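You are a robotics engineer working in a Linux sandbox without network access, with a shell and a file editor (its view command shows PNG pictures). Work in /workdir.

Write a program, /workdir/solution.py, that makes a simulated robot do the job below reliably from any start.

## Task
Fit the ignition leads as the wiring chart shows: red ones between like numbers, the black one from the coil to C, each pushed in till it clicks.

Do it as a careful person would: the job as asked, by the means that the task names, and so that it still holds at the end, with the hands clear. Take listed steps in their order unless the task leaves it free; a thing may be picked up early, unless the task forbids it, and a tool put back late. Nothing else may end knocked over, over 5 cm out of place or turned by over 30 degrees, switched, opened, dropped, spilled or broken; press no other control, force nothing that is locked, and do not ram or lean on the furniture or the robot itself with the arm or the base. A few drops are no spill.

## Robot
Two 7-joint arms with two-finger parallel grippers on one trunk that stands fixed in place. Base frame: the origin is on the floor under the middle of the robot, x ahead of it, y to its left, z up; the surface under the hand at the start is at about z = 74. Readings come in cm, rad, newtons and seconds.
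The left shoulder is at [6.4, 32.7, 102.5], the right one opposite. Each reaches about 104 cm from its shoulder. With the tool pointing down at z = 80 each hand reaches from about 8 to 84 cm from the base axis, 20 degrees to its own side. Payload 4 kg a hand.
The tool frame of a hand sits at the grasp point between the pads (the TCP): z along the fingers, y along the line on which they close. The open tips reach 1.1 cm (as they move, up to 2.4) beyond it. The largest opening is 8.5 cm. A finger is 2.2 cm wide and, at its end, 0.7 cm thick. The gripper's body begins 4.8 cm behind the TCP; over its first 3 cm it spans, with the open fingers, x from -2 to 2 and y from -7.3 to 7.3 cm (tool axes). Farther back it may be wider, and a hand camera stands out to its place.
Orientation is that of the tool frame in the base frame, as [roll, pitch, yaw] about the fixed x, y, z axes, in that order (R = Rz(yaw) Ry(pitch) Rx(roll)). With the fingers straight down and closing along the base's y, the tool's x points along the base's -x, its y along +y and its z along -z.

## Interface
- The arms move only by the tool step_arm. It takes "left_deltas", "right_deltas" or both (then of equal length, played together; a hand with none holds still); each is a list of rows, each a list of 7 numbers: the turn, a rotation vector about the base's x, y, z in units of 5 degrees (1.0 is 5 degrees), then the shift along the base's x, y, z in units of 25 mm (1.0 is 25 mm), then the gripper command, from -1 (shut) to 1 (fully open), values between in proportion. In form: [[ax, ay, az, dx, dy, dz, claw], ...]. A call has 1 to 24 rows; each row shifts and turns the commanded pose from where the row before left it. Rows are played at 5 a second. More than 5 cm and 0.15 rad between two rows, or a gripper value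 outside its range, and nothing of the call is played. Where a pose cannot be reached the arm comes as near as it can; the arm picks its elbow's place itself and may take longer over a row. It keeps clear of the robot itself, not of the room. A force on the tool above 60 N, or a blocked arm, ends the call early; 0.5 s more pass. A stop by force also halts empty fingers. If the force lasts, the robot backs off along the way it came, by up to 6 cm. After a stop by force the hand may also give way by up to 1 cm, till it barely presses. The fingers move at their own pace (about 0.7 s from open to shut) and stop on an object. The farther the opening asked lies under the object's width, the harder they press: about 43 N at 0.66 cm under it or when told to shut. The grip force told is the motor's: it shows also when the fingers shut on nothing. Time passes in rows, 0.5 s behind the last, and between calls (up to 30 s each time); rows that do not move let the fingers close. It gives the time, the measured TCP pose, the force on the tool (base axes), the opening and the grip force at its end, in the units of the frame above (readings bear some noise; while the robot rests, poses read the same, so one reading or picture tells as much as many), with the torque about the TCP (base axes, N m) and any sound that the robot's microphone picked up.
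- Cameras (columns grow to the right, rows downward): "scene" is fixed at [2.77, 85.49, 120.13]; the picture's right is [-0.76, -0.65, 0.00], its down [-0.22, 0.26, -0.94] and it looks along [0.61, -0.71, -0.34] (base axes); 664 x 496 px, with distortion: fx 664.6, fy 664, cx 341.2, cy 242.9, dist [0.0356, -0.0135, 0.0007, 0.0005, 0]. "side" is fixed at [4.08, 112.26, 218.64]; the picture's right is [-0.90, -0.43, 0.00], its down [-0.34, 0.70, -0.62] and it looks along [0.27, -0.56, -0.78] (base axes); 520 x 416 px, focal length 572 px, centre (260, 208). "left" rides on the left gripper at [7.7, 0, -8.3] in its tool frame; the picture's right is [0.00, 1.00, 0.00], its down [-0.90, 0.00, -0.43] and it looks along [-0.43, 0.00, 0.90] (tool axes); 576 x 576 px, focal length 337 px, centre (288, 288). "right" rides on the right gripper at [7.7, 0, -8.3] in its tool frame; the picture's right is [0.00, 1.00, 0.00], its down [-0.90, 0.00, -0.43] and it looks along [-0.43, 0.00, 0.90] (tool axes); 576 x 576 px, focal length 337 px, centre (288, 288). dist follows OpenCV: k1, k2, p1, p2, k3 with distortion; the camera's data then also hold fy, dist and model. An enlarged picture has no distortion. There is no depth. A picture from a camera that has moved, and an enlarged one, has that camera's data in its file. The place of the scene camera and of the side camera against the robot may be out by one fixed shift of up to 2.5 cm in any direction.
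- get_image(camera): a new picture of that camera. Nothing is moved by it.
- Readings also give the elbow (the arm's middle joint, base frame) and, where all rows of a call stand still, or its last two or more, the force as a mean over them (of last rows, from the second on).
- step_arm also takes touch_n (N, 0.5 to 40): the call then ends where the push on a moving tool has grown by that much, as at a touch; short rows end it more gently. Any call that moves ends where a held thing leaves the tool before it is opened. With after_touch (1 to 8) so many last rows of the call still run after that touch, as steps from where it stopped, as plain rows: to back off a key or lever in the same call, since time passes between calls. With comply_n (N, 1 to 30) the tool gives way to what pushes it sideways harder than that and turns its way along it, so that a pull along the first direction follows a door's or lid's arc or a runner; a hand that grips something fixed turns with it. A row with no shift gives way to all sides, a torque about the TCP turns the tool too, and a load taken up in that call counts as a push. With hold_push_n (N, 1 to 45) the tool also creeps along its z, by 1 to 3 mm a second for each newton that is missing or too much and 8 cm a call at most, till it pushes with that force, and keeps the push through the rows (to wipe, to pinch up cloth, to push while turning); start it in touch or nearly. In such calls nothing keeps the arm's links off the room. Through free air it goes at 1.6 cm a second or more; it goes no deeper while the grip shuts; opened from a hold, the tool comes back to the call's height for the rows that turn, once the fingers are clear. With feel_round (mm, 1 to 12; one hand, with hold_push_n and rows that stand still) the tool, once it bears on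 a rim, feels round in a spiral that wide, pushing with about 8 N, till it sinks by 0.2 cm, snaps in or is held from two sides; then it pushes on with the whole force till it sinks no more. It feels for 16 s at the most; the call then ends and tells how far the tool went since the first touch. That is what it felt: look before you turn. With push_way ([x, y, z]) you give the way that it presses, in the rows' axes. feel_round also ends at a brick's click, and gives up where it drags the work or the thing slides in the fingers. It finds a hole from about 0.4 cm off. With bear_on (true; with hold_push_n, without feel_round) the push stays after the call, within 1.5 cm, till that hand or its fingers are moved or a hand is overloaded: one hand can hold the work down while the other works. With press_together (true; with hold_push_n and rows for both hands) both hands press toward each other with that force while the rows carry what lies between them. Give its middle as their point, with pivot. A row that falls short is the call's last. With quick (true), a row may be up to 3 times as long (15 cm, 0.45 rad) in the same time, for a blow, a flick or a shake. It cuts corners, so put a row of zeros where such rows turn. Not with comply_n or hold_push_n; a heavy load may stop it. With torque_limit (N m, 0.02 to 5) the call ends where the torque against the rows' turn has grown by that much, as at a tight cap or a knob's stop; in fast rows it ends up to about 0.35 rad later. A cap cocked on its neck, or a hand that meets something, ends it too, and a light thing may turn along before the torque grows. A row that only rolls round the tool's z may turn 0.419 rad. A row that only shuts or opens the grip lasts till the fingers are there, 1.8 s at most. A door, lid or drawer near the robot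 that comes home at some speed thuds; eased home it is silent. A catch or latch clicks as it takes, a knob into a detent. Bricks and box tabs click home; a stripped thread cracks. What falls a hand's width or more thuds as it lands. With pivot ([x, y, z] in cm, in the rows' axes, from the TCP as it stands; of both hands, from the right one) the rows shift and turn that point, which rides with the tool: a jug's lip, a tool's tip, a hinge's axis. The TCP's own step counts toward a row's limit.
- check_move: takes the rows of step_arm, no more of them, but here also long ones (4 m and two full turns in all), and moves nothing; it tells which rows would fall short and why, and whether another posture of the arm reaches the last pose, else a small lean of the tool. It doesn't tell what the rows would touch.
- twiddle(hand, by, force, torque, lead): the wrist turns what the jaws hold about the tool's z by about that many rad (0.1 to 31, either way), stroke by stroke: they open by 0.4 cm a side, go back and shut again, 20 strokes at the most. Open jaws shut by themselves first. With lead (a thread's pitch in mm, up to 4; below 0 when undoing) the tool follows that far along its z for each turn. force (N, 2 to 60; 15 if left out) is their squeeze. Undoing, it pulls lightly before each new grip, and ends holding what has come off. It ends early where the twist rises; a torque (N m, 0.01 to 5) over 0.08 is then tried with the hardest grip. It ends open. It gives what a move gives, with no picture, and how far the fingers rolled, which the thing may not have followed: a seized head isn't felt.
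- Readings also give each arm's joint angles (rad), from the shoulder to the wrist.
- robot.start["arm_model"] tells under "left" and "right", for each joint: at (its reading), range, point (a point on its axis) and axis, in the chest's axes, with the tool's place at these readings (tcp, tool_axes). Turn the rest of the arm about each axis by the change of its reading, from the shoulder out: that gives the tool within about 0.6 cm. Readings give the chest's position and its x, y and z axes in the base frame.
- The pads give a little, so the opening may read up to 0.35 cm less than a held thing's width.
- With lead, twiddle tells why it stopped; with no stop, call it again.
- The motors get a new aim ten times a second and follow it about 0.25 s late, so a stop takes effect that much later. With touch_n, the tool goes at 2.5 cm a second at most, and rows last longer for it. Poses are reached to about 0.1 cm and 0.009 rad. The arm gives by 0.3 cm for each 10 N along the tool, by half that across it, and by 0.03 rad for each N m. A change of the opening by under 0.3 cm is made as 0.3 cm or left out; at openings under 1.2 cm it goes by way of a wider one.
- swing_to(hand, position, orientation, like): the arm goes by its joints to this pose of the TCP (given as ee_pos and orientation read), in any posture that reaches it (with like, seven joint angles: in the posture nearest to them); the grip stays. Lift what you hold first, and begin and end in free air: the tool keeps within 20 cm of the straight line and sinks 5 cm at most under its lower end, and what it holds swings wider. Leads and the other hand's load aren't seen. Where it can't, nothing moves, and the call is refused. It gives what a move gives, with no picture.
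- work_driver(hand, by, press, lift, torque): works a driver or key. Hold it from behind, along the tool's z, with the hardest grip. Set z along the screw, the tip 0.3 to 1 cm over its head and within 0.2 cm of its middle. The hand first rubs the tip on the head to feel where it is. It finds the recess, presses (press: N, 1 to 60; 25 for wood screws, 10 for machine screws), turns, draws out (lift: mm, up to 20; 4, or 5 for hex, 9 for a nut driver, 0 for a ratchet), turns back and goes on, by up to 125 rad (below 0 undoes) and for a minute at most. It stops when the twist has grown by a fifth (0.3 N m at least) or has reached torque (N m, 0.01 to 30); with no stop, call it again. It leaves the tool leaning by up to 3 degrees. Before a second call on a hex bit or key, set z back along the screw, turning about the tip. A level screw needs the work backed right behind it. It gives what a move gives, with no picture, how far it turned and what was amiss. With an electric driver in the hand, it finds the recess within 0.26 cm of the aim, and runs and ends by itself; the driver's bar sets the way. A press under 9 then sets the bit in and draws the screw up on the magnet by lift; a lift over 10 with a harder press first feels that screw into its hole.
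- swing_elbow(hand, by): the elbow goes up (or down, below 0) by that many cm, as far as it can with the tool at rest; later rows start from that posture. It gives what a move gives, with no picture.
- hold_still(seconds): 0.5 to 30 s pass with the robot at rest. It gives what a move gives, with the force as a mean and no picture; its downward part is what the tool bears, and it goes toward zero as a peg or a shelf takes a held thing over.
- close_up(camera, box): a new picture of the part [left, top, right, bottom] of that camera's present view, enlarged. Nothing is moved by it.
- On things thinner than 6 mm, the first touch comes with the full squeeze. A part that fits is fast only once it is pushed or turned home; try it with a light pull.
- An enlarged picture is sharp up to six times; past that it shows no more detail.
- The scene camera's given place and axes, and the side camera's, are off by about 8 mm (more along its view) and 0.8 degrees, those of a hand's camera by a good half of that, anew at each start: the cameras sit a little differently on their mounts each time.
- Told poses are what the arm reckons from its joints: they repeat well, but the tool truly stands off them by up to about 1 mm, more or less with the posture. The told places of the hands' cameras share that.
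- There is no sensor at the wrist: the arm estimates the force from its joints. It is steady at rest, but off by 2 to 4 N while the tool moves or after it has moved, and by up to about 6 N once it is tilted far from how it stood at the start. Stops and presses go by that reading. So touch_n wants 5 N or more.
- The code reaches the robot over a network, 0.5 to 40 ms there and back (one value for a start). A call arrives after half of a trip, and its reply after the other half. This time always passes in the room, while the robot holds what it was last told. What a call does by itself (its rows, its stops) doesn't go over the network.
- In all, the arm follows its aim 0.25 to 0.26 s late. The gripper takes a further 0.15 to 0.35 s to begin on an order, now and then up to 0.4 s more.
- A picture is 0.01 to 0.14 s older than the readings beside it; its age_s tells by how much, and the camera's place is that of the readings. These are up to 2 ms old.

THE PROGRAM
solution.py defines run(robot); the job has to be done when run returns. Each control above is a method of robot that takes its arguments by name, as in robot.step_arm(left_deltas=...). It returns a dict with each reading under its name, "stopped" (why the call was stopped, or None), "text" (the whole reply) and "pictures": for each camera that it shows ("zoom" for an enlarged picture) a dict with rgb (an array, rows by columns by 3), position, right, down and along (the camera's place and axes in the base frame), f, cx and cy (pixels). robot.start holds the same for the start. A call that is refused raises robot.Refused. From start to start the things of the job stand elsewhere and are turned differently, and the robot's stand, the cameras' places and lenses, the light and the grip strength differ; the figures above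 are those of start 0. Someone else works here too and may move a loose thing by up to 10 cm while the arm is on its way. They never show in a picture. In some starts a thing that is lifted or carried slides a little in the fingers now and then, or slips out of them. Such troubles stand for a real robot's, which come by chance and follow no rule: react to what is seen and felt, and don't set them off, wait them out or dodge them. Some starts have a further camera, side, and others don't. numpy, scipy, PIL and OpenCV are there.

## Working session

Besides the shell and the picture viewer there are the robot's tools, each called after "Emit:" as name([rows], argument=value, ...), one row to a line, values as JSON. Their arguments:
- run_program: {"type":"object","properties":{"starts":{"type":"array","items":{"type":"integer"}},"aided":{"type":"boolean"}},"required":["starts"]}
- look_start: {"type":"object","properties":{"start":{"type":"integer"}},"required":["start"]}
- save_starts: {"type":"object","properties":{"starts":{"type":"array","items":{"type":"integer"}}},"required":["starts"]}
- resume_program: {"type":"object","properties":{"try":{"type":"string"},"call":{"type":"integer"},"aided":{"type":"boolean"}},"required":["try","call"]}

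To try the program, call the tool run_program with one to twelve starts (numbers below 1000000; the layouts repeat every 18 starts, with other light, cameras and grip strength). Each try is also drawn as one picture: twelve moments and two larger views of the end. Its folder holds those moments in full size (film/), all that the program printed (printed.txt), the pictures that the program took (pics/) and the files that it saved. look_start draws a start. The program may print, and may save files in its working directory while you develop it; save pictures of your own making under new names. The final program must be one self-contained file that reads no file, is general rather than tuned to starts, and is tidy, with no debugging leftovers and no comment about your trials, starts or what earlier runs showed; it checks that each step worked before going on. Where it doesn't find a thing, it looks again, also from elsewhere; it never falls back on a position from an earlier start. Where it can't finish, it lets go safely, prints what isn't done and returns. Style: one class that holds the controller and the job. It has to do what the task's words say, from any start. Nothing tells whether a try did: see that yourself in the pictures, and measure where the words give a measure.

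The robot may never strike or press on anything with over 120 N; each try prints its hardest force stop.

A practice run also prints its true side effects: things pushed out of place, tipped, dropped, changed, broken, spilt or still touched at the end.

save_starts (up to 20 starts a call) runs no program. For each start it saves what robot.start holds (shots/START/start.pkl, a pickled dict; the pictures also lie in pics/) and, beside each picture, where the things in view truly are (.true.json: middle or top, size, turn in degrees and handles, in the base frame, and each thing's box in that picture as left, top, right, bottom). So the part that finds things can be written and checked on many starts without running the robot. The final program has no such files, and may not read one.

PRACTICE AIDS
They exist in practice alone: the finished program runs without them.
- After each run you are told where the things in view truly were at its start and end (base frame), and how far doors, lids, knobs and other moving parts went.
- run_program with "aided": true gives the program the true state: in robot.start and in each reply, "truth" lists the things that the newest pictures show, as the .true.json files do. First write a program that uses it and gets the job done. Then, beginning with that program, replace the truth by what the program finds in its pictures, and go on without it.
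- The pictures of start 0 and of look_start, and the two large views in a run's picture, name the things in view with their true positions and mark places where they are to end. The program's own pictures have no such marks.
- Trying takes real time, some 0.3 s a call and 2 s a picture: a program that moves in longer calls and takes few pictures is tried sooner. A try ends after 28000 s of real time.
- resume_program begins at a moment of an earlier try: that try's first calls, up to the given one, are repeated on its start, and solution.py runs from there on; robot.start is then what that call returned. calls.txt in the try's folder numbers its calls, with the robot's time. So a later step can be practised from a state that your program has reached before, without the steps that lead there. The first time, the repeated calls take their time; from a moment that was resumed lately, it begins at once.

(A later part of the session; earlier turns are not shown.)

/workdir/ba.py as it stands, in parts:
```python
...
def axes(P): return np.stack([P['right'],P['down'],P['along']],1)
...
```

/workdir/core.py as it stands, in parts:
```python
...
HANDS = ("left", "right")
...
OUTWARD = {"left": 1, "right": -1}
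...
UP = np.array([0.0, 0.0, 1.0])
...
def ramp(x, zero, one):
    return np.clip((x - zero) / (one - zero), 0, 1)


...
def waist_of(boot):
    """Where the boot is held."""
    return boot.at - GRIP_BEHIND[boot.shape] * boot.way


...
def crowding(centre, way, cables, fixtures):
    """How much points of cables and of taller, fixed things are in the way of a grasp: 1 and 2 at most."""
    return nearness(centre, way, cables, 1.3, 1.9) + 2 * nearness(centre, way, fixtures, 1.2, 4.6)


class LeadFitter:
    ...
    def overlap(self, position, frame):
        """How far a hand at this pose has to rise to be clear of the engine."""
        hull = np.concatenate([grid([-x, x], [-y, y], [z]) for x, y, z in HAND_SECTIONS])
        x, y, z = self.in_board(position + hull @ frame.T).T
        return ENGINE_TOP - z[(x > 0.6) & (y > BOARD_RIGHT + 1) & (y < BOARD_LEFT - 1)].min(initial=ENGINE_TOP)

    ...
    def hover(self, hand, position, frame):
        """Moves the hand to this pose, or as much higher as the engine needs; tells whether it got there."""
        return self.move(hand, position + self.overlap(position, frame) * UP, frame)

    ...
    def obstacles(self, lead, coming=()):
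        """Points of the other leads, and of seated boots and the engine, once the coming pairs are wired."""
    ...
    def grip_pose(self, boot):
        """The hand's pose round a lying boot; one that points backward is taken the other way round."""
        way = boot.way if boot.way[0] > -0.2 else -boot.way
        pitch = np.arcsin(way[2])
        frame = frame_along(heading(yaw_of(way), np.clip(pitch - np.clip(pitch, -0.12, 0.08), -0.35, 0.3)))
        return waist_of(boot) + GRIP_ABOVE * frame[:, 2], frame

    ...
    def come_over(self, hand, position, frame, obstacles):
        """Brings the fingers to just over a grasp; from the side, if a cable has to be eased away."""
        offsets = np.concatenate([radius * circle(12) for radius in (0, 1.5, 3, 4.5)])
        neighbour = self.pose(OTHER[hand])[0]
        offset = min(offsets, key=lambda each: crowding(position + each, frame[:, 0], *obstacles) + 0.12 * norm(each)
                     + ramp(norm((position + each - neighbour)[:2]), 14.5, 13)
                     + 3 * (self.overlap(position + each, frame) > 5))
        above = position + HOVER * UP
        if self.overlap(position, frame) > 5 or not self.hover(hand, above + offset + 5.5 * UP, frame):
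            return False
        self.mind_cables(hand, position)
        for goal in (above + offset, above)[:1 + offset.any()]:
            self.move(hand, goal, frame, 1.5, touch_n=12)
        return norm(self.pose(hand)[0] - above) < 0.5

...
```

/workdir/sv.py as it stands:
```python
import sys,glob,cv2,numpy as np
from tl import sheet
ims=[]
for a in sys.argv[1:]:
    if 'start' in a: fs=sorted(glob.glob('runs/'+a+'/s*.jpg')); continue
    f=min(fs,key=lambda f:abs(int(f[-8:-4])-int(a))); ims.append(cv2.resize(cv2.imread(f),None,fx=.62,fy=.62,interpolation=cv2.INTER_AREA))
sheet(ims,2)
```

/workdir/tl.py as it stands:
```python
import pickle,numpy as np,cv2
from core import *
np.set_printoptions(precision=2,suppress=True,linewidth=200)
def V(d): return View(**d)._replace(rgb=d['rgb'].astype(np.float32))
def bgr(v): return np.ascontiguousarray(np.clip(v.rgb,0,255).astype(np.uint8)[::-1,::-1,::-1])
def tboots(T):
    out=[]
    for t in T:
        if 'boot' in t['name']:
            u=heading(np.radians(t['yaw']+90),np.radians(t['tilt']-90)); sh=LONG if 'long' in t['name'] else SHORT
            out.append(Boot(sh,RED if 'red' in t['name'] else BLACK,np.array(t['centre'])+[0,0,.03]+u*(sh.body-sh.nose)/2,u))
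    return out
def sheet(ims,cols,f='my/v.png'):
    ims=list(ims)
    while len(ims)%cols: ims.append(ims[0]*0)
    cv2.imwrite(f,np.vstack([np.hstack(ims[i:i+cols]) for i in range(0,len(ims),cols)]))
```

```bash
cd /workdir && sed -n 1250,1580p core.py
```

```text
            shade = cv2.GaussianBlur(np.log(view.rgb + 30), (0, 0), 1.5)
            shifts = grid(np.arange(-1.5, 1.5, 0.08), [0], np.arange(-0.8, 0.9, 0.16))
            starts = []
            for pitch in np.radians(np.arange(-40, 46, 5)):
                way = heading(0, pitch)
                turned = boot._replace(at=GRIP_BEHIND[boot.shape] * way - GRIP_ABOVE * UP, way=way)
                points, normals = outline(view, turned)
                points = placed(turned, points)
                pixels, normals = project(view, points[visible(points)] + shifts[:, None]), normals[visible(points)]
                steps = norm(sample(shade, pixels + 4 * normals) - sample(shade, pixels - 4 * normals))
                scores = np.minimum(steps, 0.5).mean(1)
                starts.append((scores.max(), turned._replace(at=turned.at + shifts[np.argmax(scores)])))
            slid = fit_boot([view], max(starts, key=lambda start: start[0])[1], [1, 0.03, 1, 0.01, 0.5], visible)
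            if slid[1] > quality + 0.05:
                best, quality = slid
        self.held[hand] = best
        return quality > 0.5 and abs(best.way[2]) < 0.45 and tip_of(best)[0] > 1.7

    def aim(self, hand, tip):
        """The hand's pose that has the held boot's tip at this point, pointing into the board."""
        boot = self.held[hand]
        pitch = np.arcsin(boot.way[2])
        frame = self.axes @ frame_along(heading(0, np.clip(pitch, -0.025, 0.025) - pitch))
        return tip - frame @ tip_of(boot), frame

    def line_up(self, hand, socket):
        """Brings the held boot in front of the socket; gives the mouth as seen from there, or None."""
        ahead, hole = self.axes[:, 0], self.at_board(0, socket.y)
        for _ in range(3):
            position, frame = self.aim(hand, hole - 2 * ahead)
            if not self.move(hand, position, frame, 1, touch_n=15) or hand not in self.held:
                return None
            view = self.look_at(hand, position + frame @ [0.9, 0, -GRIP_ABOVE], 4.8)
            if not self.check_grip(hand, view):
                return None
            wanted, turned = self.aim(hand, hole - 2 * ahead)
            if norm(wanted - position) < 0.5 and abs(turned - frame).max() < 0.05:
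                seen, clarity = find_hole(view, hole, self.axes[:, 1], socket.shape.hole_radius, (0.6, 0.8))
                if clarity < 0.6:
                    return hole
                ray = unit(seen - view.eye)
                return view.eye + ray * ((hole - view.eye) @ ray)
        return None

    def has_entered(self, hand, hole):
        """Whether the hand holds a boot whose tip is well past the rim of this hole."""
        position, frame = self.pose(hand)
        return hand in self.held and (position + frame @ tip_of(self.held[hand]) - hole) @ self.axes[:, 0] > 0.55

    def push(self, hand, hole):
        """Pushes the boot in, giving way to side forces, till it clicks; tells whether it did."""
        ahead, boot = self.axes[:, 0], self.held[hand]
        start, resting = self.pose(hand)[0], self.force(hand)
        ordered = np.zeros(3)
        self.clicked = False
        for _ in range(30):
            position, frame = self.pose(hand)
            room = min((hole + height * UP - position) @ frame[:, 0] for height in (-1, 2.5))
            force = self.force(hand) - resting
            limit = HARDEST_PUSH if well_held(boot) and self.has_entered(hand, hole) else 24
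            if self.clicked or hand not in self.held or -force @ ahead > limit or room < 1:
                break
            aside = np.clip(ordered @ self.axes + 0.012 * force @ self.axes, -0.4, 0.4) - ordered @ self.axes
            step = self.axes @ [0.25, aside[1], aside[2]]
            self.play({hand: [self.row(hand, step)]})
            ordered += step
            if self.state["stopped"]:
                return self.clicked
        self.play({hand: [self.row(hand, (self.pose(hand)[0] - start - ordered) / 2)] * 2})
        return self.clicked

    def take_anew(self, hand, socket, hole):
        """Leaves a boot that has entered the socket there and takes it squarely; tells if it did."""
        if not self.has_entered(hand, hole):
            return False
        self.let_go(hand, RELEASE_OPENING)
        boot = self.boot_in(hand, socket)
        return boot is not None and self.take_from(hand, socket, boot)

    def plug(self, hand, socket):
        """Puts the held boot into the socket and lets go; tells whether it is seated."""
        ahead = self.axes[:, 0]
        if hand not in self.held:
            return False
        self.make_room(hand, self.at_board(0, socket.y))
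        self.carry({hand: self.aim(hand, self.at_board(-2, socket.y))})
        for correction in (0, 0.22, -0.22):
            hole = self.line_up(hand, socket) if hand in self.held else None
            if hole is None:
                break
            for gap in (0.7, 0.2):
                if hand in self.held:
                    self.move(hand, *self.aim(hand, hole - gap * ahead + correction * UP), 0.5)
            clicked = hand in self.held and self.push(hand, hole)
            if clicked or self.take_anew(hand, socket, hole) and self.push(hand, hole):
                self.seated.add(socket)
                self.let_go(hand, RELEASE_OPENING)
                return True
            if hand in self.held:
                self.move(hand, self.pose(hand)[0] - 2.2 * ahead, stride=0.4)
            if hand not in self.held:
                self.let_go(hand, RELEASE_OPENING)
                self.check_seat(hand, socket, self.boot_in(hand, socket))
                return socket in self.seated
        self.rise([hand], CARRY_HEIGHT, 1.5)
        return False

    # ------------------------------------------------------------ boots that are in sockets

    def boot_in(self, hand, socket):
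        """The boot in this socket as a close view from above shows it, or None."""
        self.make_room(hand, self.at_board(0, socket.y))
        self.move(hand, self.at_board(-1.7, socket.y, 11), self.axes)
        seated = self.plugged(socket)
        view = self.look_at(hand, waist_of(seated) - seated.way, 5)
        fits = []
        for offset in grid(-np.arange(0, socket.shape.nose, 0.4), [-0.28, 0, 0.28], [0]):
            boot = seated._replace(at=seated.at + self.axes @ offset)
            fits.append(fit_boot([view], boot, [1, 0.1, 0.02, 0.05, 0.02],
                                 lambda points: (points - tail_of(boot)) @ boot.way < 1.6))
        boot, quality = max(fits, key=lambda fit: fit[1])
        return boot if quality > 0.6 else None

    def take_from(self, hand, socket, boot):
        """Takes hold of a boot that sits in the socket; tells whether the hand has it."""
        position = waist_of(boot) + GRIP_ABOVE * UP
        self.opening[hand] = RELEASE_OPENING if socket in DISTRIBUTOR else PICK_OPENING
        self.move(hand, position + 5 * UP, self.axes, 1.5)
        return self.move(hand, position, self.axes, 0.5, touch_n=12) and self.clamp(hand, boot)

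    def check_seat(self, hand, socket, boot, flush=0.0):
        """Tells whether the boot seen in the socket is home; one that stands out or is hidden is pushed in."""
        allowed = 0.35 if socket in self.firm else 0.16
        home, clicked = boot is not None and flush - self.in_board(boot.at)[0] < allowed, False
        if not home and (boot or socket in self.seated):
            if self.take_from(hand, socket, boot or self.plugged(socket)):
                clicked = self.push(hand, self.at_board(0, socket.y))
                home = boot is None and not clicked
                self.firm.add(socket)
            self.let_go(hand, RELEASE_OPENING)
        if home or clicked:
            self.seated.add(socket)
        return home

    def check_seats(self):
        """Looks closely at all the boots, and judges each one's depth against its neighbours'."""
        self.proven = set()
        for hand in HANDS:
            boots = {socket: self.boot_in(hand, socket) for socket in SOCKETS if self.hand_for(socket) == hand}
            depths = [self.in_board(boot.at)[0] for boot in boots.values() if boot]
            flush = np.clip(np.median(depths + [0]), -0.15, 0.15)
            self.proven |= {socket for socket, boot in boots.items() if self.check_seat(hand, socket, boot, flush)}

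    def unplug(self, lead):
        """Pulls the lead's long boot off the head and lays it on the bench."""
        socket = lead.sockets[1]
        hand = self.hand_for(socket)
        self.settled.add(socket)
        if self.take_from(hand, socket, self.boot_in(hand, socket) or lead.boots[1]):
            self.move(hand, self.pose(hand)[0] - 5 * self.axes[:, 0], stride=0.25)
        if hand in self.held and self.in_board(self.pose(hand)[0])[0] < -5:
            self.seated.discard(socket)
            self.lay_down(hand, lead, self.free_spot(lead, 1, self.pose(hand)[0], [hand], [lead.sockets])[0])
        else:
            self.let_go(hand, PICK_OPENING)

    # ------------------------------------------------------------ the job

    def hand_for(self, socket):
        hand = "right" if socket.part == "head" else "left"
        return hand if self.reaches(hand, self.at_board(-1.5, socket.y), -1.5) else OTHER[hand]

    def shift(self, lead, end, spot):
        """Lays one end of the lead at another spot."""
        points = lead.boots[end].at, spot.at
        hand = min(HANDS, key=lambda each: max(abs(norm(point[:2] - SHOULDER[each]) - 48) for point in points))
        self.make_room(hand, points[0])
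        if self.pick(hand, lead, end):
            self.lay_down(hand, lead, spot)

    def unhook(self, lead):
        """Where another lead lies across this one, lifts an end off a crossing; tells if it did."""
        options = []
        for other in self.leads:
            if lies_under(lead, other) > 0.6:
                for point, under in crossings(lead, other):
                    upper = other if under > 0.5 else lead
                    i = np.argmin(norm(upper.path - point))
                    options += [(length, upper, end) for end, length in enumerate((i, len(upper.path) - i))
                                if not upper.sockets or upper.sockets[end] not in self.seated]
        if not options or self.cleared >= 3:
            return False
        _, upper, end = min(options, key=lambda option: option[0])
        spot, _ = self.free_spot(upper, end, upper.boots[end].at, [])
        if norm(spot.at - upper.boots[end].at) < 1.5:
            return False
        self.cleared += 1
        self.shift(upper, end, spot)
        return True

    def clear_way(self, plan):
        """Moves a boot from where the next lead will run, if there is need and room; tells if it did."""
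        pair = plan[0][1]
        for turn, (lead, sockets) in enumerate(plan[1:], 1):
            for end, boot in enumerate(lead.boots):
                before = crowding(waist_of(boot), boot.way, *self.obstacles(lead))
                threat = crowding(waist_of(boot), boot.way, self.loop_between(pair), self.plug_points(pair))
                if sockets[end] not in self.seated and self.cleared < 3 and before < 0.7 < threat:
                    spot, cost = self.free_spot(lead, end, boot.at, [self.hand_for(sockets[end])],
                                                [coming for _, coming in plan[:turn]])
                    if cost < 10:
                        self.cleared += 1
                        self.shift(lead, end, spot)
                        return True
        return False

    def bring_out(self, lead, pair):
        """Moves a loose end that its hand can't take as it lies; tells whether there was one."""
        for end, (boot, socket) in enumerate(zip(lead.boots, pair)):
            if socket in self.seated:
                continue
            hand = self.hand_for(socket)
            tries, tows = (sum(norm(place - boot.at) < 2.5 for place in places) for places in (self.tries, self.tows))
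            if tries // 3 + (crowding(waist_of(boot), boot.way, *self.obstacles(lead)) > 1.7) > tows:
                self.tows.append(boot.at)
                self.tow(lead, end, tows)
                return True
            if boot.way[0] < -0.1 or not self.reaches(hand, waist_of(boot)):
                hands = [hand] if self.reaches(hand, waist_of(boot)) else HANDS
                self.shift(lead, end, self.free_spot(lead, end, boot.at, hands)[0])
                return True
        return False

    def take_both(self, lead):
        """Takes a boot in each hand; the first draws its end aside to make room for the second."""
        ease = [crowding(waist_of(boot), boot.way, *self.obstacles(lead)) + 0.3 * boot.way[1] * OUTWARD[hand]
                - 4 * (self.overlap(self.grip_pose(boot)[0] + 8 * OUTWARD[hand] * self.axes[:, 1], self.axes) > 5)
                for hand, boot in zip(HANDS, lead.boots)]
        end = int(np.argmax(ease))
        first, second = HANDS[end], HANDS[1 - end]
        self.make_room(first, lead.boots[end].at)
        if not self.pick(first, lead, end):
            return
        position, frame = self.pose(first)
        x, y, _ = (position - waist_of(lead.boots[1 - end])) @ self.axes
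        missing = np.sqrt(max(HANDS_APART ** 2 - x ** 2, 14 ** 2)) - y * OUTWARD[first]
        if missing > 0:
            self.rise([first], 4.5, 1.2)
            back = np.clip(self.in_board(position)[0] + 6, 0, 2)
            self.move(first, self.pose(first)[0] + self.axes @ [-back, missing * OUTWARD[first], 0], frame, 1.5)
        if first in self.held:
            self.pick(second, lead, 1 - end)

    def fit(self, lead, pair):
        """Plugs both ends of the lead where each hand can take one, else one end."""
        ends = [end for end in (0, 1) if pair[end] not in self.seated]
        hands = tuple(self.hand_for(socket) for socket in pair)
        if len(ends) == 2 and hands == HANDS and (lead.boots[0].at - lead.boots[1].at) @ self.axes[:, 1] > 2:
            self.take_both(lead)
            ready = len(self.held) == 2
            if ready:
                middle, half = (pair[0].y + pair[1].y) / 2, max(pair[0].y - pair[1].y, HANDS_APART) / 2
                goals = {hand: self.aim(hand, self.at_board(-2, middle + half * OUTWARD[hand])) for hand in HANDS}
                self.carry(goals)
                arrived = all(norm((self.pose(hand)[0] - goals[hand][0])[:2]) < 6 for hand in self.held)
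                ready = len(self.held) == 2 or arrived
        else:
            end = max(ends, key=lambda each: norm(self.plugged(pair[each]).at - lead.boots[1 - each].at))
            self.make_room(hands[end], lead.boots[end].at)
            ends, ready = [end], self.pick(hands[end], lead, end)

        for end in ends:
            if ready and self.plug(hands[end], pair[end]):
                lead.boots[end] = self.plugged(pair[end])
                self.tries, self.tows, self.cleared = [], [], 0
        for end in ends:
            if hands[end] in self.held:
                self.lay_down(hands[end], lead, self.free_spot(lead, end, lead.boots[end].at, [hands[end]])[0])

    def unfinished(self):
        return [pair for pair in self.wiring if not self.seated.issuperset(pair)]

    def advance(self, vantage):
        """Looks over the bench and takes the next step; tells whether it saw enough for one."""
        self.survey(vantage)
        if self.stray:
            self.unplug(self.stray)
        elif not self.unfinished():
            self.check_seats()
        else:
            plan = self.plan() if len(self.leads) == len(self.unfinished()) or self.leads and vantage >= 2 else []
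            if not plan:
                return False
            lead, pair = plan[0]
            if not (self.unhook(lead) or self.bring_out(lead, pair) or self.clear_way(plan)):
                self.fit(lead, pair)
        return True

    def withdraw(self):
        """Sets down whatever is still held, and takes the hands clear."""
        for hand in list(self.held):
            self.move(hand, np.r_[self.pose(hand)[0][:2], self.rest_level() + GRIP_ABOVE], stride=1, touch_n=8)
            self.let_go(hand, PICK_OPENING)
        if self.origin is not None:
            self.rise(HANDS, 22)

    def run(self):
        fruitless = 0
        for _ in range(80):
            try:
                if not self.wiring:
                    self.find_board()
                    self.measure_sockets()
                fruitless = 0 if self.advance(fruitless) else fruitless + 1
            except (RuntimeError, ValueError, self.robot.Refused) as trouble:
                print("Starting the step anew:", trouble)
                self.withdraw()
                fruitless += 1
            if self.proven.issuperset(SOCKETS) or fruitless > 11:
                break
        self.withdraw()
        for socket in SOCKETS:
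            if socket not in (self.proven or self.seated):
                print(f"Not done: no boot is home in the {socket.part} socket at y = {socket.y:+.0f} cm on the board.")


def run(robot):
    LeadFitter(robot).run()
```

```bash
cd /workdir && cat tail.py mk.sh res2.py
```

```text
import pickle,traceback,time,functools
np.set_printoptions(precision=2,suppress=True,linewidth=250)
LOG=open('log.txt','w'); JL=open('joints.txt','w'); DEV={'n':0,'truth':[]}
def log(*a): print(*a,file=LOG,flush=True)
def pk(v): return dict(v._replace(rgb=np.clip(v.rgb,0,255).astype(np.uint8))._asdict())
def bs(b):
    if b is None: return 'None'
    return f"{'L' if b.shape==LONG else 'S' if b.colour==RED else 'K'}{b.at} y{np.degrees(yaw_of(b.way)):.0f} p{np.degrees(np.arcsin(b.way[2])):.0f}"
def tboots(T):
    out=[]
    for t in T:
        if 'boot' in t['name']:
            u=heading(np.radians(t['yaw']+90),np.radians(t['tilt']-90)); sh=LONG if 'long' in t['name'] else SHORT
            out.append(Boot(sh,RED if 'red' in t['name'] else BLACK,np.array(t['centre'])+u*(sh.body-sh.nose)/2,u))
    return out
def tnear(p):
    T=tboots(DEV['truth']); return min(T,key=lambda t:norm(t.at-p)) if T else None
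def nm(s): return s.part[0]+'%d'%abs(round(s.y))
class Spy:
    def __init__(s,r): s.r=r; s.start=r.start; s.Refused=r.Refused
    def __getattr__(s,k):
        def f(**kw):
            o=getattr(s.r,k)(**kw); DEV['n']+=1
            if 'truth' in o and k!='step_arm': DEV['truth']=o['truth']
            if k in('step_arm','swing_to'):
                print(DEV['n'],o['t'],*[v for h in HANDS for v in o[h+'_ee_pos']+o[h+'_orientation']+o[h+'_joint angles']],file=JL,flush=True)
                x=[l[:90] for l in o['text'].split('\n') if l and not l.startswith(('left_','right_','chest','t:')) and 'joints allow' not in l and 'snap' not in l and 'no touch' not in l and 'stops so far' not in l]
                if x and 'out of reach' in x[0]:
                    if DEV['n']>DEV.get('oor',0)+12: h=x[0].split()[0]; DEV['oor']=DEV['n']; log('      ! OOR',DEV['n'],h,o['text'].split('as the arm can:')[1].split('\n')[0][:60],o[h+'_ee_pos'],o[h+'_joint angles'])
                elif x or o['stopped']: log('      !',DEV['n'],o['t'],x or o['stopped'],[(h,o[h+'_ee_pos'],o[h+'_contact_force'],o[h+'_width']) for h in HANDS if h+'_deltas' in kw])
            return o
        return f
_fit=fit_boot
def fit_boot(*a,**k):
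    r=_fit(*a,**k); DEV.setdefault('q',[]).append(round(float(r[1]),2)); return r
def qs(): q=DEV.get('q'); DEV['q']=[]; return q
class Dev(LeadFitter):
    def at(s): return f"[{DEV['n']} t{s.state['t']:.0f}]"
    def measure_sockets(s):
        o=s.origin; super().measure_sockets(); log('board',o,s.origin,'%.2f'%np.degrees(yaw_of(s.axes[:,0])),[nm(a)+nm(b) for a,b in s.wiring],[s.mount[h]*[1,1,1,57,57,57] for h in HANDS])
    def loose_boots(s,views):
        s.views=views; s.boots=super().loose_boots(views); return s.boots
    def survey(s,v):
        super().survey(v); T=tboots(DEV['truth'])
        log(s.at(),'survey',v,'boots',len(s.boots),'leads',len(s.leads),'seated',len(s.seated),'J',*[np.round(s.state[h+'_joint angles'],1) for h in HANDS])
        pickle.dump(dict(views=[pk(v) for v in s.views],origin=s.origin,axes=s.axes,seated=[k.y for k in s.seated],truth=DEV['truth']),open(f"s{DEV['n']:04d}.pkl",'wb'))
        c=s.at_board(-14,-16,-4.6); im=np.hstack([laid_flat(v,v.rgb,c,-s.axes[:,1],-s.axes[:,0],52,.1)[290:750,k*520:k*520+520] for k,v in enumerate(s.views)])
        im=np.clip(im[...,::-1],0,255).astype(np.uint8).copy(); f=lambda P:np.round(((c-P)@s.axes)[:,1::-1]/.1+[520,230]).astype(np.int32)
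        for i,l in enumerate(s.leads): cv2.polylines(im,[f(points_of(l))],False,[(255,255,255),(0,255,0),(255,0,0),(0,255,255),(255,255,0)][i],1)
        for p in s.fitted_paths: cv2.polylines(im,[f(p)],False,(255,0,255),1)
        for b in s.boots: cv2.circle(im,tuple(f(b.at[None])[0].tolist()),3,(0,255,0),-1)
        cv2.putText(im,str(DEV['n']),(5,25),0,.8,(0,255,0),2); cv2.imwrite(f"s{DEV['n']:04d}.jpg",im)
    def plan(s):
        P=super().plan(); l,p=P[0]
        log(s.at(),'plan',nm(p[0]),nm(p[1]),bs(l.boots[0]),bs(l.boots[1]),'crowd',np.array([crowding(waist_of(b),b.way,*s.obstacles(l)) for b in l.boots]),'under %.1f'%sum(lies_under(l,o) for o in s.leads if o is not l)); return P
    def tow(s,l,e,a): log('  ',s.at(),'TOW',bs(l.boots[e]),a); return super().tow(l,e,a)
    def pick(s,h,l,e):
        b=l.boots[e]; qs(); r=super().pick(h,l,e); log('  ',s.at(),'pick',h,'OK' if r else 'FAILED',bs(getattr(s,'insp',None)),qs(),'w',s.state[h+'_width'],s.state[h+'_grasp_force'],'z',s.pose(h)[0][2],'true',bs(tnear(b.at))); return r
    def draw_clear(s,h,c):
        p=s.pose(h)[0]; r=super().draw_clear(h,c); d=norm(s.pose(h)[0]-p)
        if d>.05 or not r: log('  ',s.at(),'DRAW %.1f'%d,r)
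        return r
    def straddle(s,h,b,o):
        n=DEV['n']; p,F=s.grip_pose(b); r=super().straddle(h,b,o)
        if DEV['n']>n+1: log('  ',s.at(),'SLIDE',DEV['n']-n,r,'crowd %.1f'%crowding(p,F[:,0],*o))
        return r
    def boot_in(s,h,k):
        qs(); b=super().boot_in(h,k); t=tnear(s.plugged(k).at)
        log('  ',s.at(),'seat' if b and s.in_board(b.at)[0]>-.14 else 'seat BAD',nm(k),b and s.in_board(b.at)-[0,k.y,0],qs(),'true',t and s.in_board(t.at)-[0,k.y,0])
        pickle.dump(dict(view=pk(s.lastv),origin=s.origin,axes=s.axes,y=k.y,truth=DEV['truth']),open(f"b{DEV['n']:04d}.pkl",'wb')); return b
    def look_at(s,*a): s.lastv=super().look_at(*a); return s.lastv
    def unhook(s,l):
        n=s.at(); r=super().unhook(l)
        if r: log('  ',n,'! UNHOOK')
        return r
    def come_free(s,h): log('  ',s.at(),'FREE',h,s.in_board(s.pose(h)[0]),s.force(h)); return super().come_free(h)
    def take_up_posture(s,h):
        j=np.array(s.state[h+'_joint angles']); super().take_up_posture(h)
        if s.wiring: log('  ',s.at(),'! POSTURE',h,j,np.array(s.state[h+'_joint angles']))
    def unplug(s,l): log('  ',s.at(),'! UNPLUG',nm(l.sockets[1])); return super().unplug(l)
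    def advance(s,v):
        try: return super().advance(v)
        except Exception: log(traceback.format_exc()); raise
    def inspect(s,h,b): s.insp=super().inspect(h,b); return s.insp
    def lay_down(s,h,l,spot): log('  ',s.at(),'LAY',h,s.pose(h)[0],bs(spot)); return super().lay_down(h,l,spot)
    def check_grip(s,h,v):
        qs(); b0=s.held[h]; r=super().check_grip(h,v); p,F=s.pose(h); t=tnear(p)
        log('    ',s.at(),'grip','ok' if r else 'BAD',bs(b0),'->',bs(s.held[h]),qs(),'true',t and bs(t._replace(at=(t.at-p)@F,way=t.way@F))); return r
    def push(s,h,hole,*a):
        s.tr=[]; s.ph=(h,hole,s.held[h]); r=super().push(h,hole,*a); s.ph=None
        log('    ',s.at(),'push','ok' if r else 'MISSED','hole',s.in_board(hole),'maxF %.0f'%max(-x[1][0] for x in s.tr),'end',s.tr[-1][0],s.tr[-1][1],' '.join('%.1f:%.0f'%(x[0][0],-x[1][0]) for x in s.tr)); return r
    ph=None
    def play(s,*a,**k):
        r=super().play(*a,**k)
        if s.ph: h,hole,b=s.ph; p,F=s.pose(h); s.tr.append((p+F@tip_of(b)-hole,s.force(h)))
        return r
def run(robot):
    d=Dev(Spy(robot))
    if 'RES' in globals() and robot.start['t']>5:
        DEV['n']=RES['n']; d.origin=np.array(RES['origin']); d.axes=np.array(RES['axes']); D,H=DISTRIBUTOR,HEAD
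        d.wiring=[(D[1],H[0]),(D[2],H[2]),(D[3],H[3]),(D[4],H[1]),(COIL,D[0])]; d.seated={k for k in SOCKETS if k.y in RES['seated']}
        for h,m in zip(HANDS,RES['mount']):
            d.camera[h]=seen_from(d.view_of(h,d.robot.get_image(camera=h)['pictures'][h]),*d.pose(h)); d.mount[h]=np.array(m)/[1,1,1,57,57,57]
            d.opening[h]=2.7 if d.state[h+'_width']>1.9 else 0
    try: d.run()
    except Exception: log(traceback.format_exc()); print('CRASH')
    log(d.at(),'END seated',len(d.seated),'proven',len(d.proven))
cd /workdir; cat core.py tail.py > solution.py; python3 -m pyflakes core.py 2>/dev/null; python3 -c "import ast;ast.parse(open('solution.py').read())"
# python3 res2.py DEVRUN_startK call y,y,..  -> resume state for a non-dev run, board and mounts from a dev run of the same start
import sys,re,glob,pickle
run,n=sys.argv[1],int(sys.argv[2])
d=pickle.load(open(sorted(glob.glob(f'runs/{run}/s*.pkl'))[0],'rb'))
l=open(f'runs/{run}/log.txt').readline(); m=[eval(x) for x in re.findall(r'array\((\[.*?\])\)',l)]
import core
ys=[k.y for k in core.SOCKETS if str(abs(round(k.y))) in sys.argv[3].split(',')]
open('solution.py','a').write('\nRES='+repr(dict(n=n,origin=d['origin'].tolist(),axes=d['axes'].tolist(),seated=ys,mount=m))+'\n')
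```

```bash
cd /workdir && cp core.py core_040.py && python3 - <<'E'
s=open('core.py').read()
def rep(a,b):
    global s
    assert s.count(a)==1,(s.count(a),a)
    s=s.replace(a,b)
rep('''        if self.overlap(position, frame) > 5 or not self.hover(hand, above + offset + 5.5 * UP, frame):
            return False
''','''        hemmed_in = self.overlap(position - 1.2 * self.axes[:, 0], frame) > 5
        if hemmed_in or not self.hover(hand, above + offset + 5.5 * UP, frame):
            return False
''')
rep('''        ease = [crowding(waist_of(boot), boot.way, *self.obstacles(lead)) + 0.3 * boot.way[1] * OUTWARD[hand]
                - 4 * (self.overlap(self.grip_pose(boot)[0] + 8 * OUTWARD[hand] * self.axes[:, 1], self.axes) > 5)
                for hand, boot in zip(HANDS, lead.boots)]
        end = int(np.argmax(ease))
''','''        urgency = [crowding(waist_of(boot), boot.way, *self.obstacles(lead))
                   + 0.3 * boot.way[1] * OUTWARD[hand] + 2 * ramp(boot.way[0], 0.6, 0.3)
                   - 4 * (self.overlap(self.grip_pose(boot)[0] + 8 * OUTWARD[hand] * self.axes[:, 1], self.axes) > 5)
                   for hand, boot in zip(HANDS, lead.boots)]
        end = int(np.argmax(urgency))
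''')
rep('''        if len(ends) == 2 and hands == HANDS and (lead.boots[0].at - lead.boots[1].at) @ self.axes[:, 1] > 2:
''','''        crossed = (lead.boots[0].at - lead.boots[1].at) @ self.axes[:, 1] < 2
        if len(ends) == 2 and hands == HANDS and not (crossed and len(self.tries) >= 12):
''')
open('core.py','w').write(s)
E
sh mk.sh; python3 res2.py 037_start301 1750 11,0,9,38,6,32
```

```text
(no output)
```

Emit:
resume_program(try="036_start301", call=1750, aided=true)

```text
start 301: the program ran to its end; ended at 4021 s after 1659 calls; force stops 0; side effects: none; picture: runs/041_start301/film.png
truly, at the start (base frame, cm): coil lead middle [26.8, 43.5, 74.4]; short black lead boot middle [37.6, 44.8, 74.8], turned -114.0 degrees; short black lead boot middle [33.0, 34.6, 74.8], turned -114.0 degrees; plug lead middle [27.6, 17.4, 74.4]; short red lead boot middle [40.5, 17.1, 74.8], turned -116.0 degrees; long red lead boot middle [35.2, 7.2, 74.8], turned -116.0 degrees; plug lead middle [33.0, -5.4, 74.4]; short red lead boot middle [45.1, -1.6, 74.8], turned -98.0 degrees; long red lead boot middle [43.5, -12.7, 74.8], turned -97.0 degrees; plug lead middle [26.2, -5.8, 74.6]; short red lead boot middle [38.9, -6.3, 74.8], turned -117.0 degrees; long red lead boot middle [33.7, -16.2, 74.8], turned -117.0 degrees; plug lead middle [26.6, -21.7, 74.4]; short red lead boot middle [39.5, -21.5, 74.8], turned -113.0 degrees; long red lead boot middle [34.6, -31.6, 74.8], turned -113.0 degrees; wiring chart middle [80.4, 4.3, 87.3], turned -90.0 degrees
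truly, at the end (base frame, cm): coil lead middle [39.4, 27.1, 78.1]; short black lead boot middle [48.6, 32.5, 79.0], turned -91.0 degrees; short black lead boot middle [48.6, 21.8, 79.0], turned -90.0 degrees; plug lead middle [38.9, 1.8, 79.0]; short red lead boot middle [48.6, 15.7, 79.1], turned -87.0 degrees; long red lead boot middle [48.2, -10.5, 79.0], turned -91.0 degrees; plug lead middle [44.1, 6.7, 74.7]; short red lead boot middle [48.1, -4.3, 74.8], turned 164.0 degrees; long red lead boot middle [45.4, 2.2, 74.9], turned -12.0 degrees; plug lead middle [40.4, -0.9, 77.9]; short red lead boot middle [48.6, 12.8, 78.9], turned -92.0 degrees; long red lead boot middle [48.1, -16.5, 79.0], turned -91.0 degrees; plug lead middle [26.6, -21.7, 74.4]; short red lead boot middle [39.5, -21.5, 74.8], turned -113.0 degrees; long red lead boot middle [34.6, -31.6, 74.8], turned -113.0 degrees; wiring chart middle [80.4, 4.3, 87.3], turned -90.0 degrees
Not done: no boot is home in the distributor socket at y = -3 cm on the board.
Not done: no boot is home in the distributor socket at y = -12 cm on the board.
Not done: no boot is home in the head socket at y = -20 cm on the board.
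Not done: no boot is home in the head socket at y = -26 cm on the board.
```

```bash
cd /workdir && cut -c1-200 runs/041_start301/log.txt | grep -v survey | head -40; ls runs/041_start301/s*.jpg | head -30 | tr '\n' ' '
```

```text
[1761 t2161] plan d12 h26 S[49.36 -1.39 74.85] y-83 p0 L[44.86  2.92 74.85] y38 p0 crowd [2. 0.] under 0.0
   [1761 t2161] TOW S[49.36 -1.39 74.85] y-83 p0 0
      ! 1772 2178.8 ['stopped in row 3 (left hand): the force on the tool changed by as much as was asked; the c'] [('left', [42.55, 10.94, 78.4], [0.5, -5.4, 0.4], 2.69)]
      ! 1775 2182.7 ['stopped in row 2 (left hand): the force on the tool changed by as much as was asked; the c'] [('left', [42.5, 11.42, 81.37], [-0.2, -8.1, -0.5], 2.69)]
   [1775 t2183] FREE left [ -7.01 -10.31   2.37] [-0.2 -8.1 -0.5]
      ! 1776 2184.0 ['stopped in row 3 (left hand): the force on the tool changed by as much as was asked; the c'] [('left', [42.63, 11.27, 82.24], [-2.5, -2.8, -1.6], 2.4)]
      ! 1778 2187.9 ['stopped in row 2 (left hand): the force on the tool changed by as much as was asked; the c'] [('left', [42.88, 10.33, 82.61], [2.9, -7.5, -7.9], 8.47)]
      ! 1779 2189.3 ['stopped in row 3 (left hand): the force on the tool changed by as much as was asked; the c'] [('left', [42.96, 10.12, 83.04], [2.3, -7.2, -8.7], 8.45)]
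[1790 t2199] plan d12 h26 S[49.36 -1.79 74.85] y-83 p0 L[45.06  3.32 74.85] y38 p0 crowd [2. 0.] under 0.0
   [1801 t2214] pick right OK L[44.63  3.21 74.84] y39 p0 [0.89, 0.96] w 1.68 36.6 z 76.61 true L[44.42  3.31 74.9 ] y51 p0
   [1809 t2226] pick left FAILED S[49.03 -1.94 74.84] y-70 p1 [0.68] w 2.76 0.0 z 90.94 true S[49.08 -1.8  74.8 ] y-71 p0
   [1809 t2226] LAY right [ 43.27 -16.74  83.51] L[44.51 -5.27 74.85] y-46 p0
   [1816 t2242] FREE right [ -6.26 -25.7    0.7 ] [-0.6  0.8 -1.3]
[1828 t2253] plan d12 h26 S[48.64 -4.59 74.85] y-98 p0 L[45.82 -3.24 74.85] y-8 p0 crowd [2. 0.] under 0.0
   [1828 t2253] TOW S[48.64 -4.59 74.85] y-98 p0 0
      ! 1840 2271.4 ['stopped in row 4 (left hand): the force on the tool changed by as much as was asked; the c'] [('left', [44.35, 11.79, 80.58], [-1.9, -1.0, 2.3], 2.93)]
   [1844 t2277] FREE left [ -5.14 -10.08   4.67] [-0.5  1.1 -0.9]
[1856 t2287] plan d12 h26 S[48.64 -5.19 74.85] y-98 p0 L[46.98  0.68 74.85] y15 p0 crowd [2. 0.] under 0.0
   [1862 t2299] pick right FAILED S[48.48 -4.82 74.85] y-102 p1 [0.94] w 2.69 0.1 z 91.0 true S[48.39 -4.72 74.93] y-104 p2
[1872 t2304] plan d12 h26 S[48.64 -5.19 74.85] y-98 p0 L[46.98  0.68 74.85] y15 p0 crowd [2. 0.] under 0.0
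   [1872 t2304] TOW S[48.64 -5.19 74.85] y-98 p0 1
      ! 1884 2324.4 ['stopped in row 4 (left hand): the force on the tool changed by as much as was asked; the c'] [('left', [44.2, 12.41, 80.03], [-0.4, -0.1, 3.7], 2.95)]
   [1889 t2332] FREE left [-5.28 -9.54  4.65] [-0.6 -0.9 -0.4]
[1901 t2343] plan d12 h26 S[48.64 -5.19 74.85] y-98 p0 L[47.18  0.68 74.85] y15 p0 crowd [2. 0.] under 0.0
   [1907 t2354] pick right FAILED S[48.39 -4.9  74.86] y-103 p-0 [0.89] w 2.69 0.0 z 90.93 true S[48.28 -4.82 74.93] y-105 p2
[1917 t2359] plan d12 h26 S[48.44 -5.19 74.85] y-98 p0 L[47.18  0.68 74.85] y15 p0 crowd [2. 0.] under 0.0
   [1917 t2359] TOW S[48.44 -5.19 74.85] y-98 p0 2
      ! 1929 2378.9 ['stopped in row 4 (left hand): the force on the tool changed by as much as was asked; the c'] [('left', [44.03, 12.23, 80.49], [-1.7, 0.0, 3.7], 2.93)]
   [1934 t2386] FREE left [-5.36 -9.57  5.16] [-0.1  0.1 -0.2]
[1946 t2396] plan d12 h26 S[48.44 -5.39 74.85] y-98 p0 L[47.38  0.88 74.85] y15 p0 crowd [2. 0.] under 0.0
   [1952 t2407] pick right FAILED S[48.35 -5.01 74.85] y-103 p0 [0.93] w 2.69 0.1 z 90.95 true S[48.28 -4.92 74.93] y-105 p2
[1962 t2412] plan d12 h26 S[48.44 -5.39 74.85] y-98 p0 L[47.18  1.08 74.85] y15 p0 crowd [2. 0.] under 0.0
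   [1962 t2412] TOW S[48.44 -5.39 74.85] y-98 p0 3
      ! 1974 2431.2 ['stopped in row 4 (left hand): the force on the tool changed by as much as was asked; the c'] [('left', [44.24, 12.27, 80.45], [-2.1, -0.4, 3.2], 2.93)]
   [1979 t2440] FREE left [-5.23 -9.55  5.09] [-0.6 -0.3  0.8]
[1991 t2449] plan d12 h26 S[48.64 -5.39 74.85] y-98 p0 L[47.18  0.68 74.85] y15 p0 crowd [2. 0.] under 0.0
   [1997 t2460] pick right FAILED S[48.35 -5.05 74.85] y-103 p1 [0.91] w 2.69 0.1 z 90.93 true S[48.28 -4.92 74.93] y-105 p2
[2007 t2464] plan d12 h26 S[48.44 -5.39 74.85] y-98 p0 L[46.98  0.88 74.85] y15 p0 crowd [2. 0.] under 0.0
   [2007 t2464] TOW S[48.44 -5.39 74.85] y-98 p0 4
   [2024 t2493] FREE left [-5.56 -9.72  4.61] [ 0.6  0.6 -0.8]
runs/041_start301/s1761.jpg runs/041_start301/s1790.jpg runs/041_start301/s1828.jpg runs/041_start301/s1856.jpg runs/041_start301/s1872.jpg runs/041_start301/s1901.jpg runs/041_start301/s1917.jpg runs/041_start301/s1946.jpg runs/041_start301/s1962.jpg runs/041_start301/s1991.jpg runs/041_start301/s2007.jpg runs/041_start301/s2036.jpg runs/041_start301/s2053.jpg runs/041_start301/s2081.jpg runs/041_start301/s2097.jpg runs/041_start301/s2126.jpg runs/041_start301/s2143.jpg runs/041_start301/s2172.jpg runs/041_start301/s2189.jpg runs/041_start301/s2218.jpg runs/041_start301/s2234.jpg runs/041_start301/s2263.jpg runs/041_start301/s2280.jpg runs/041_start301/s2309.jpg runs/041_start301/s2325.jpg runs/041_start301/s2354.jpg runs/041_start301/s2371.jpg runs/041_start301/s2399.jpg runs/041_start301/s2415.jpg runs/041_start301/s2444.jpg 
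```

```bash
cd /workdir && python3 sv.py 041_start301 1761 1828 1872 2444 && echo ok
```

```text
ok
```

View /workdir/my/v.png

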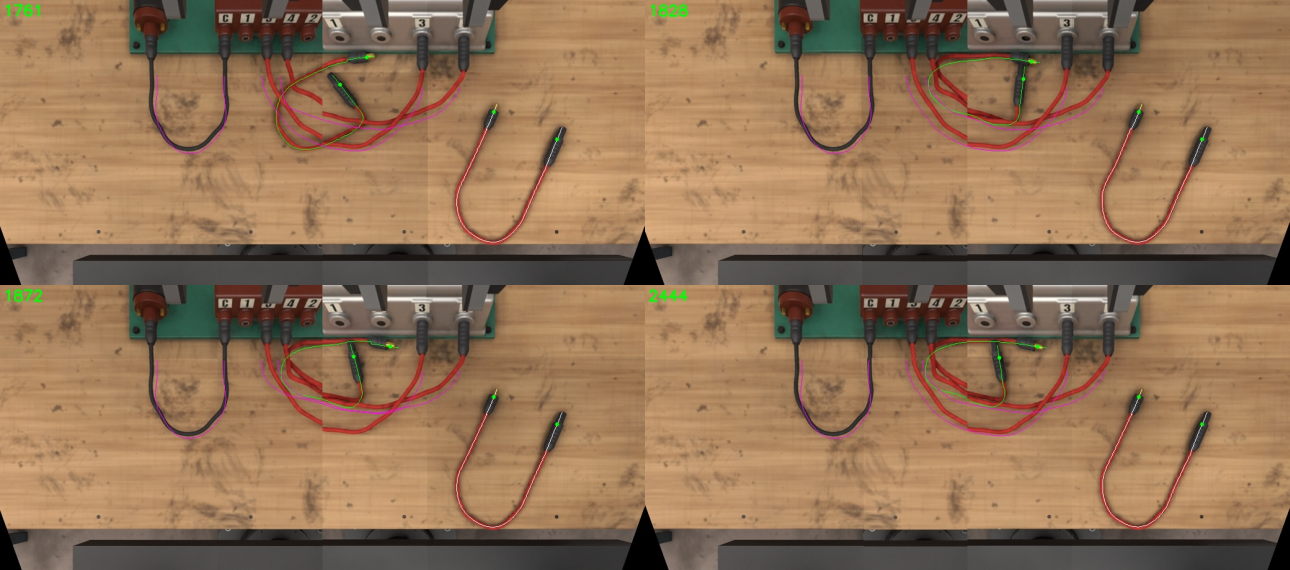

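```bash
cd /workdir && sh mk.sh; tail -3 solution.py
```

```text
    try: d.run()
    except Exception: log(traceback.format_exc()); print('CRASH')
    log(d.at(),'END seated',len(d.seated),'proven',len(d.proven))
```

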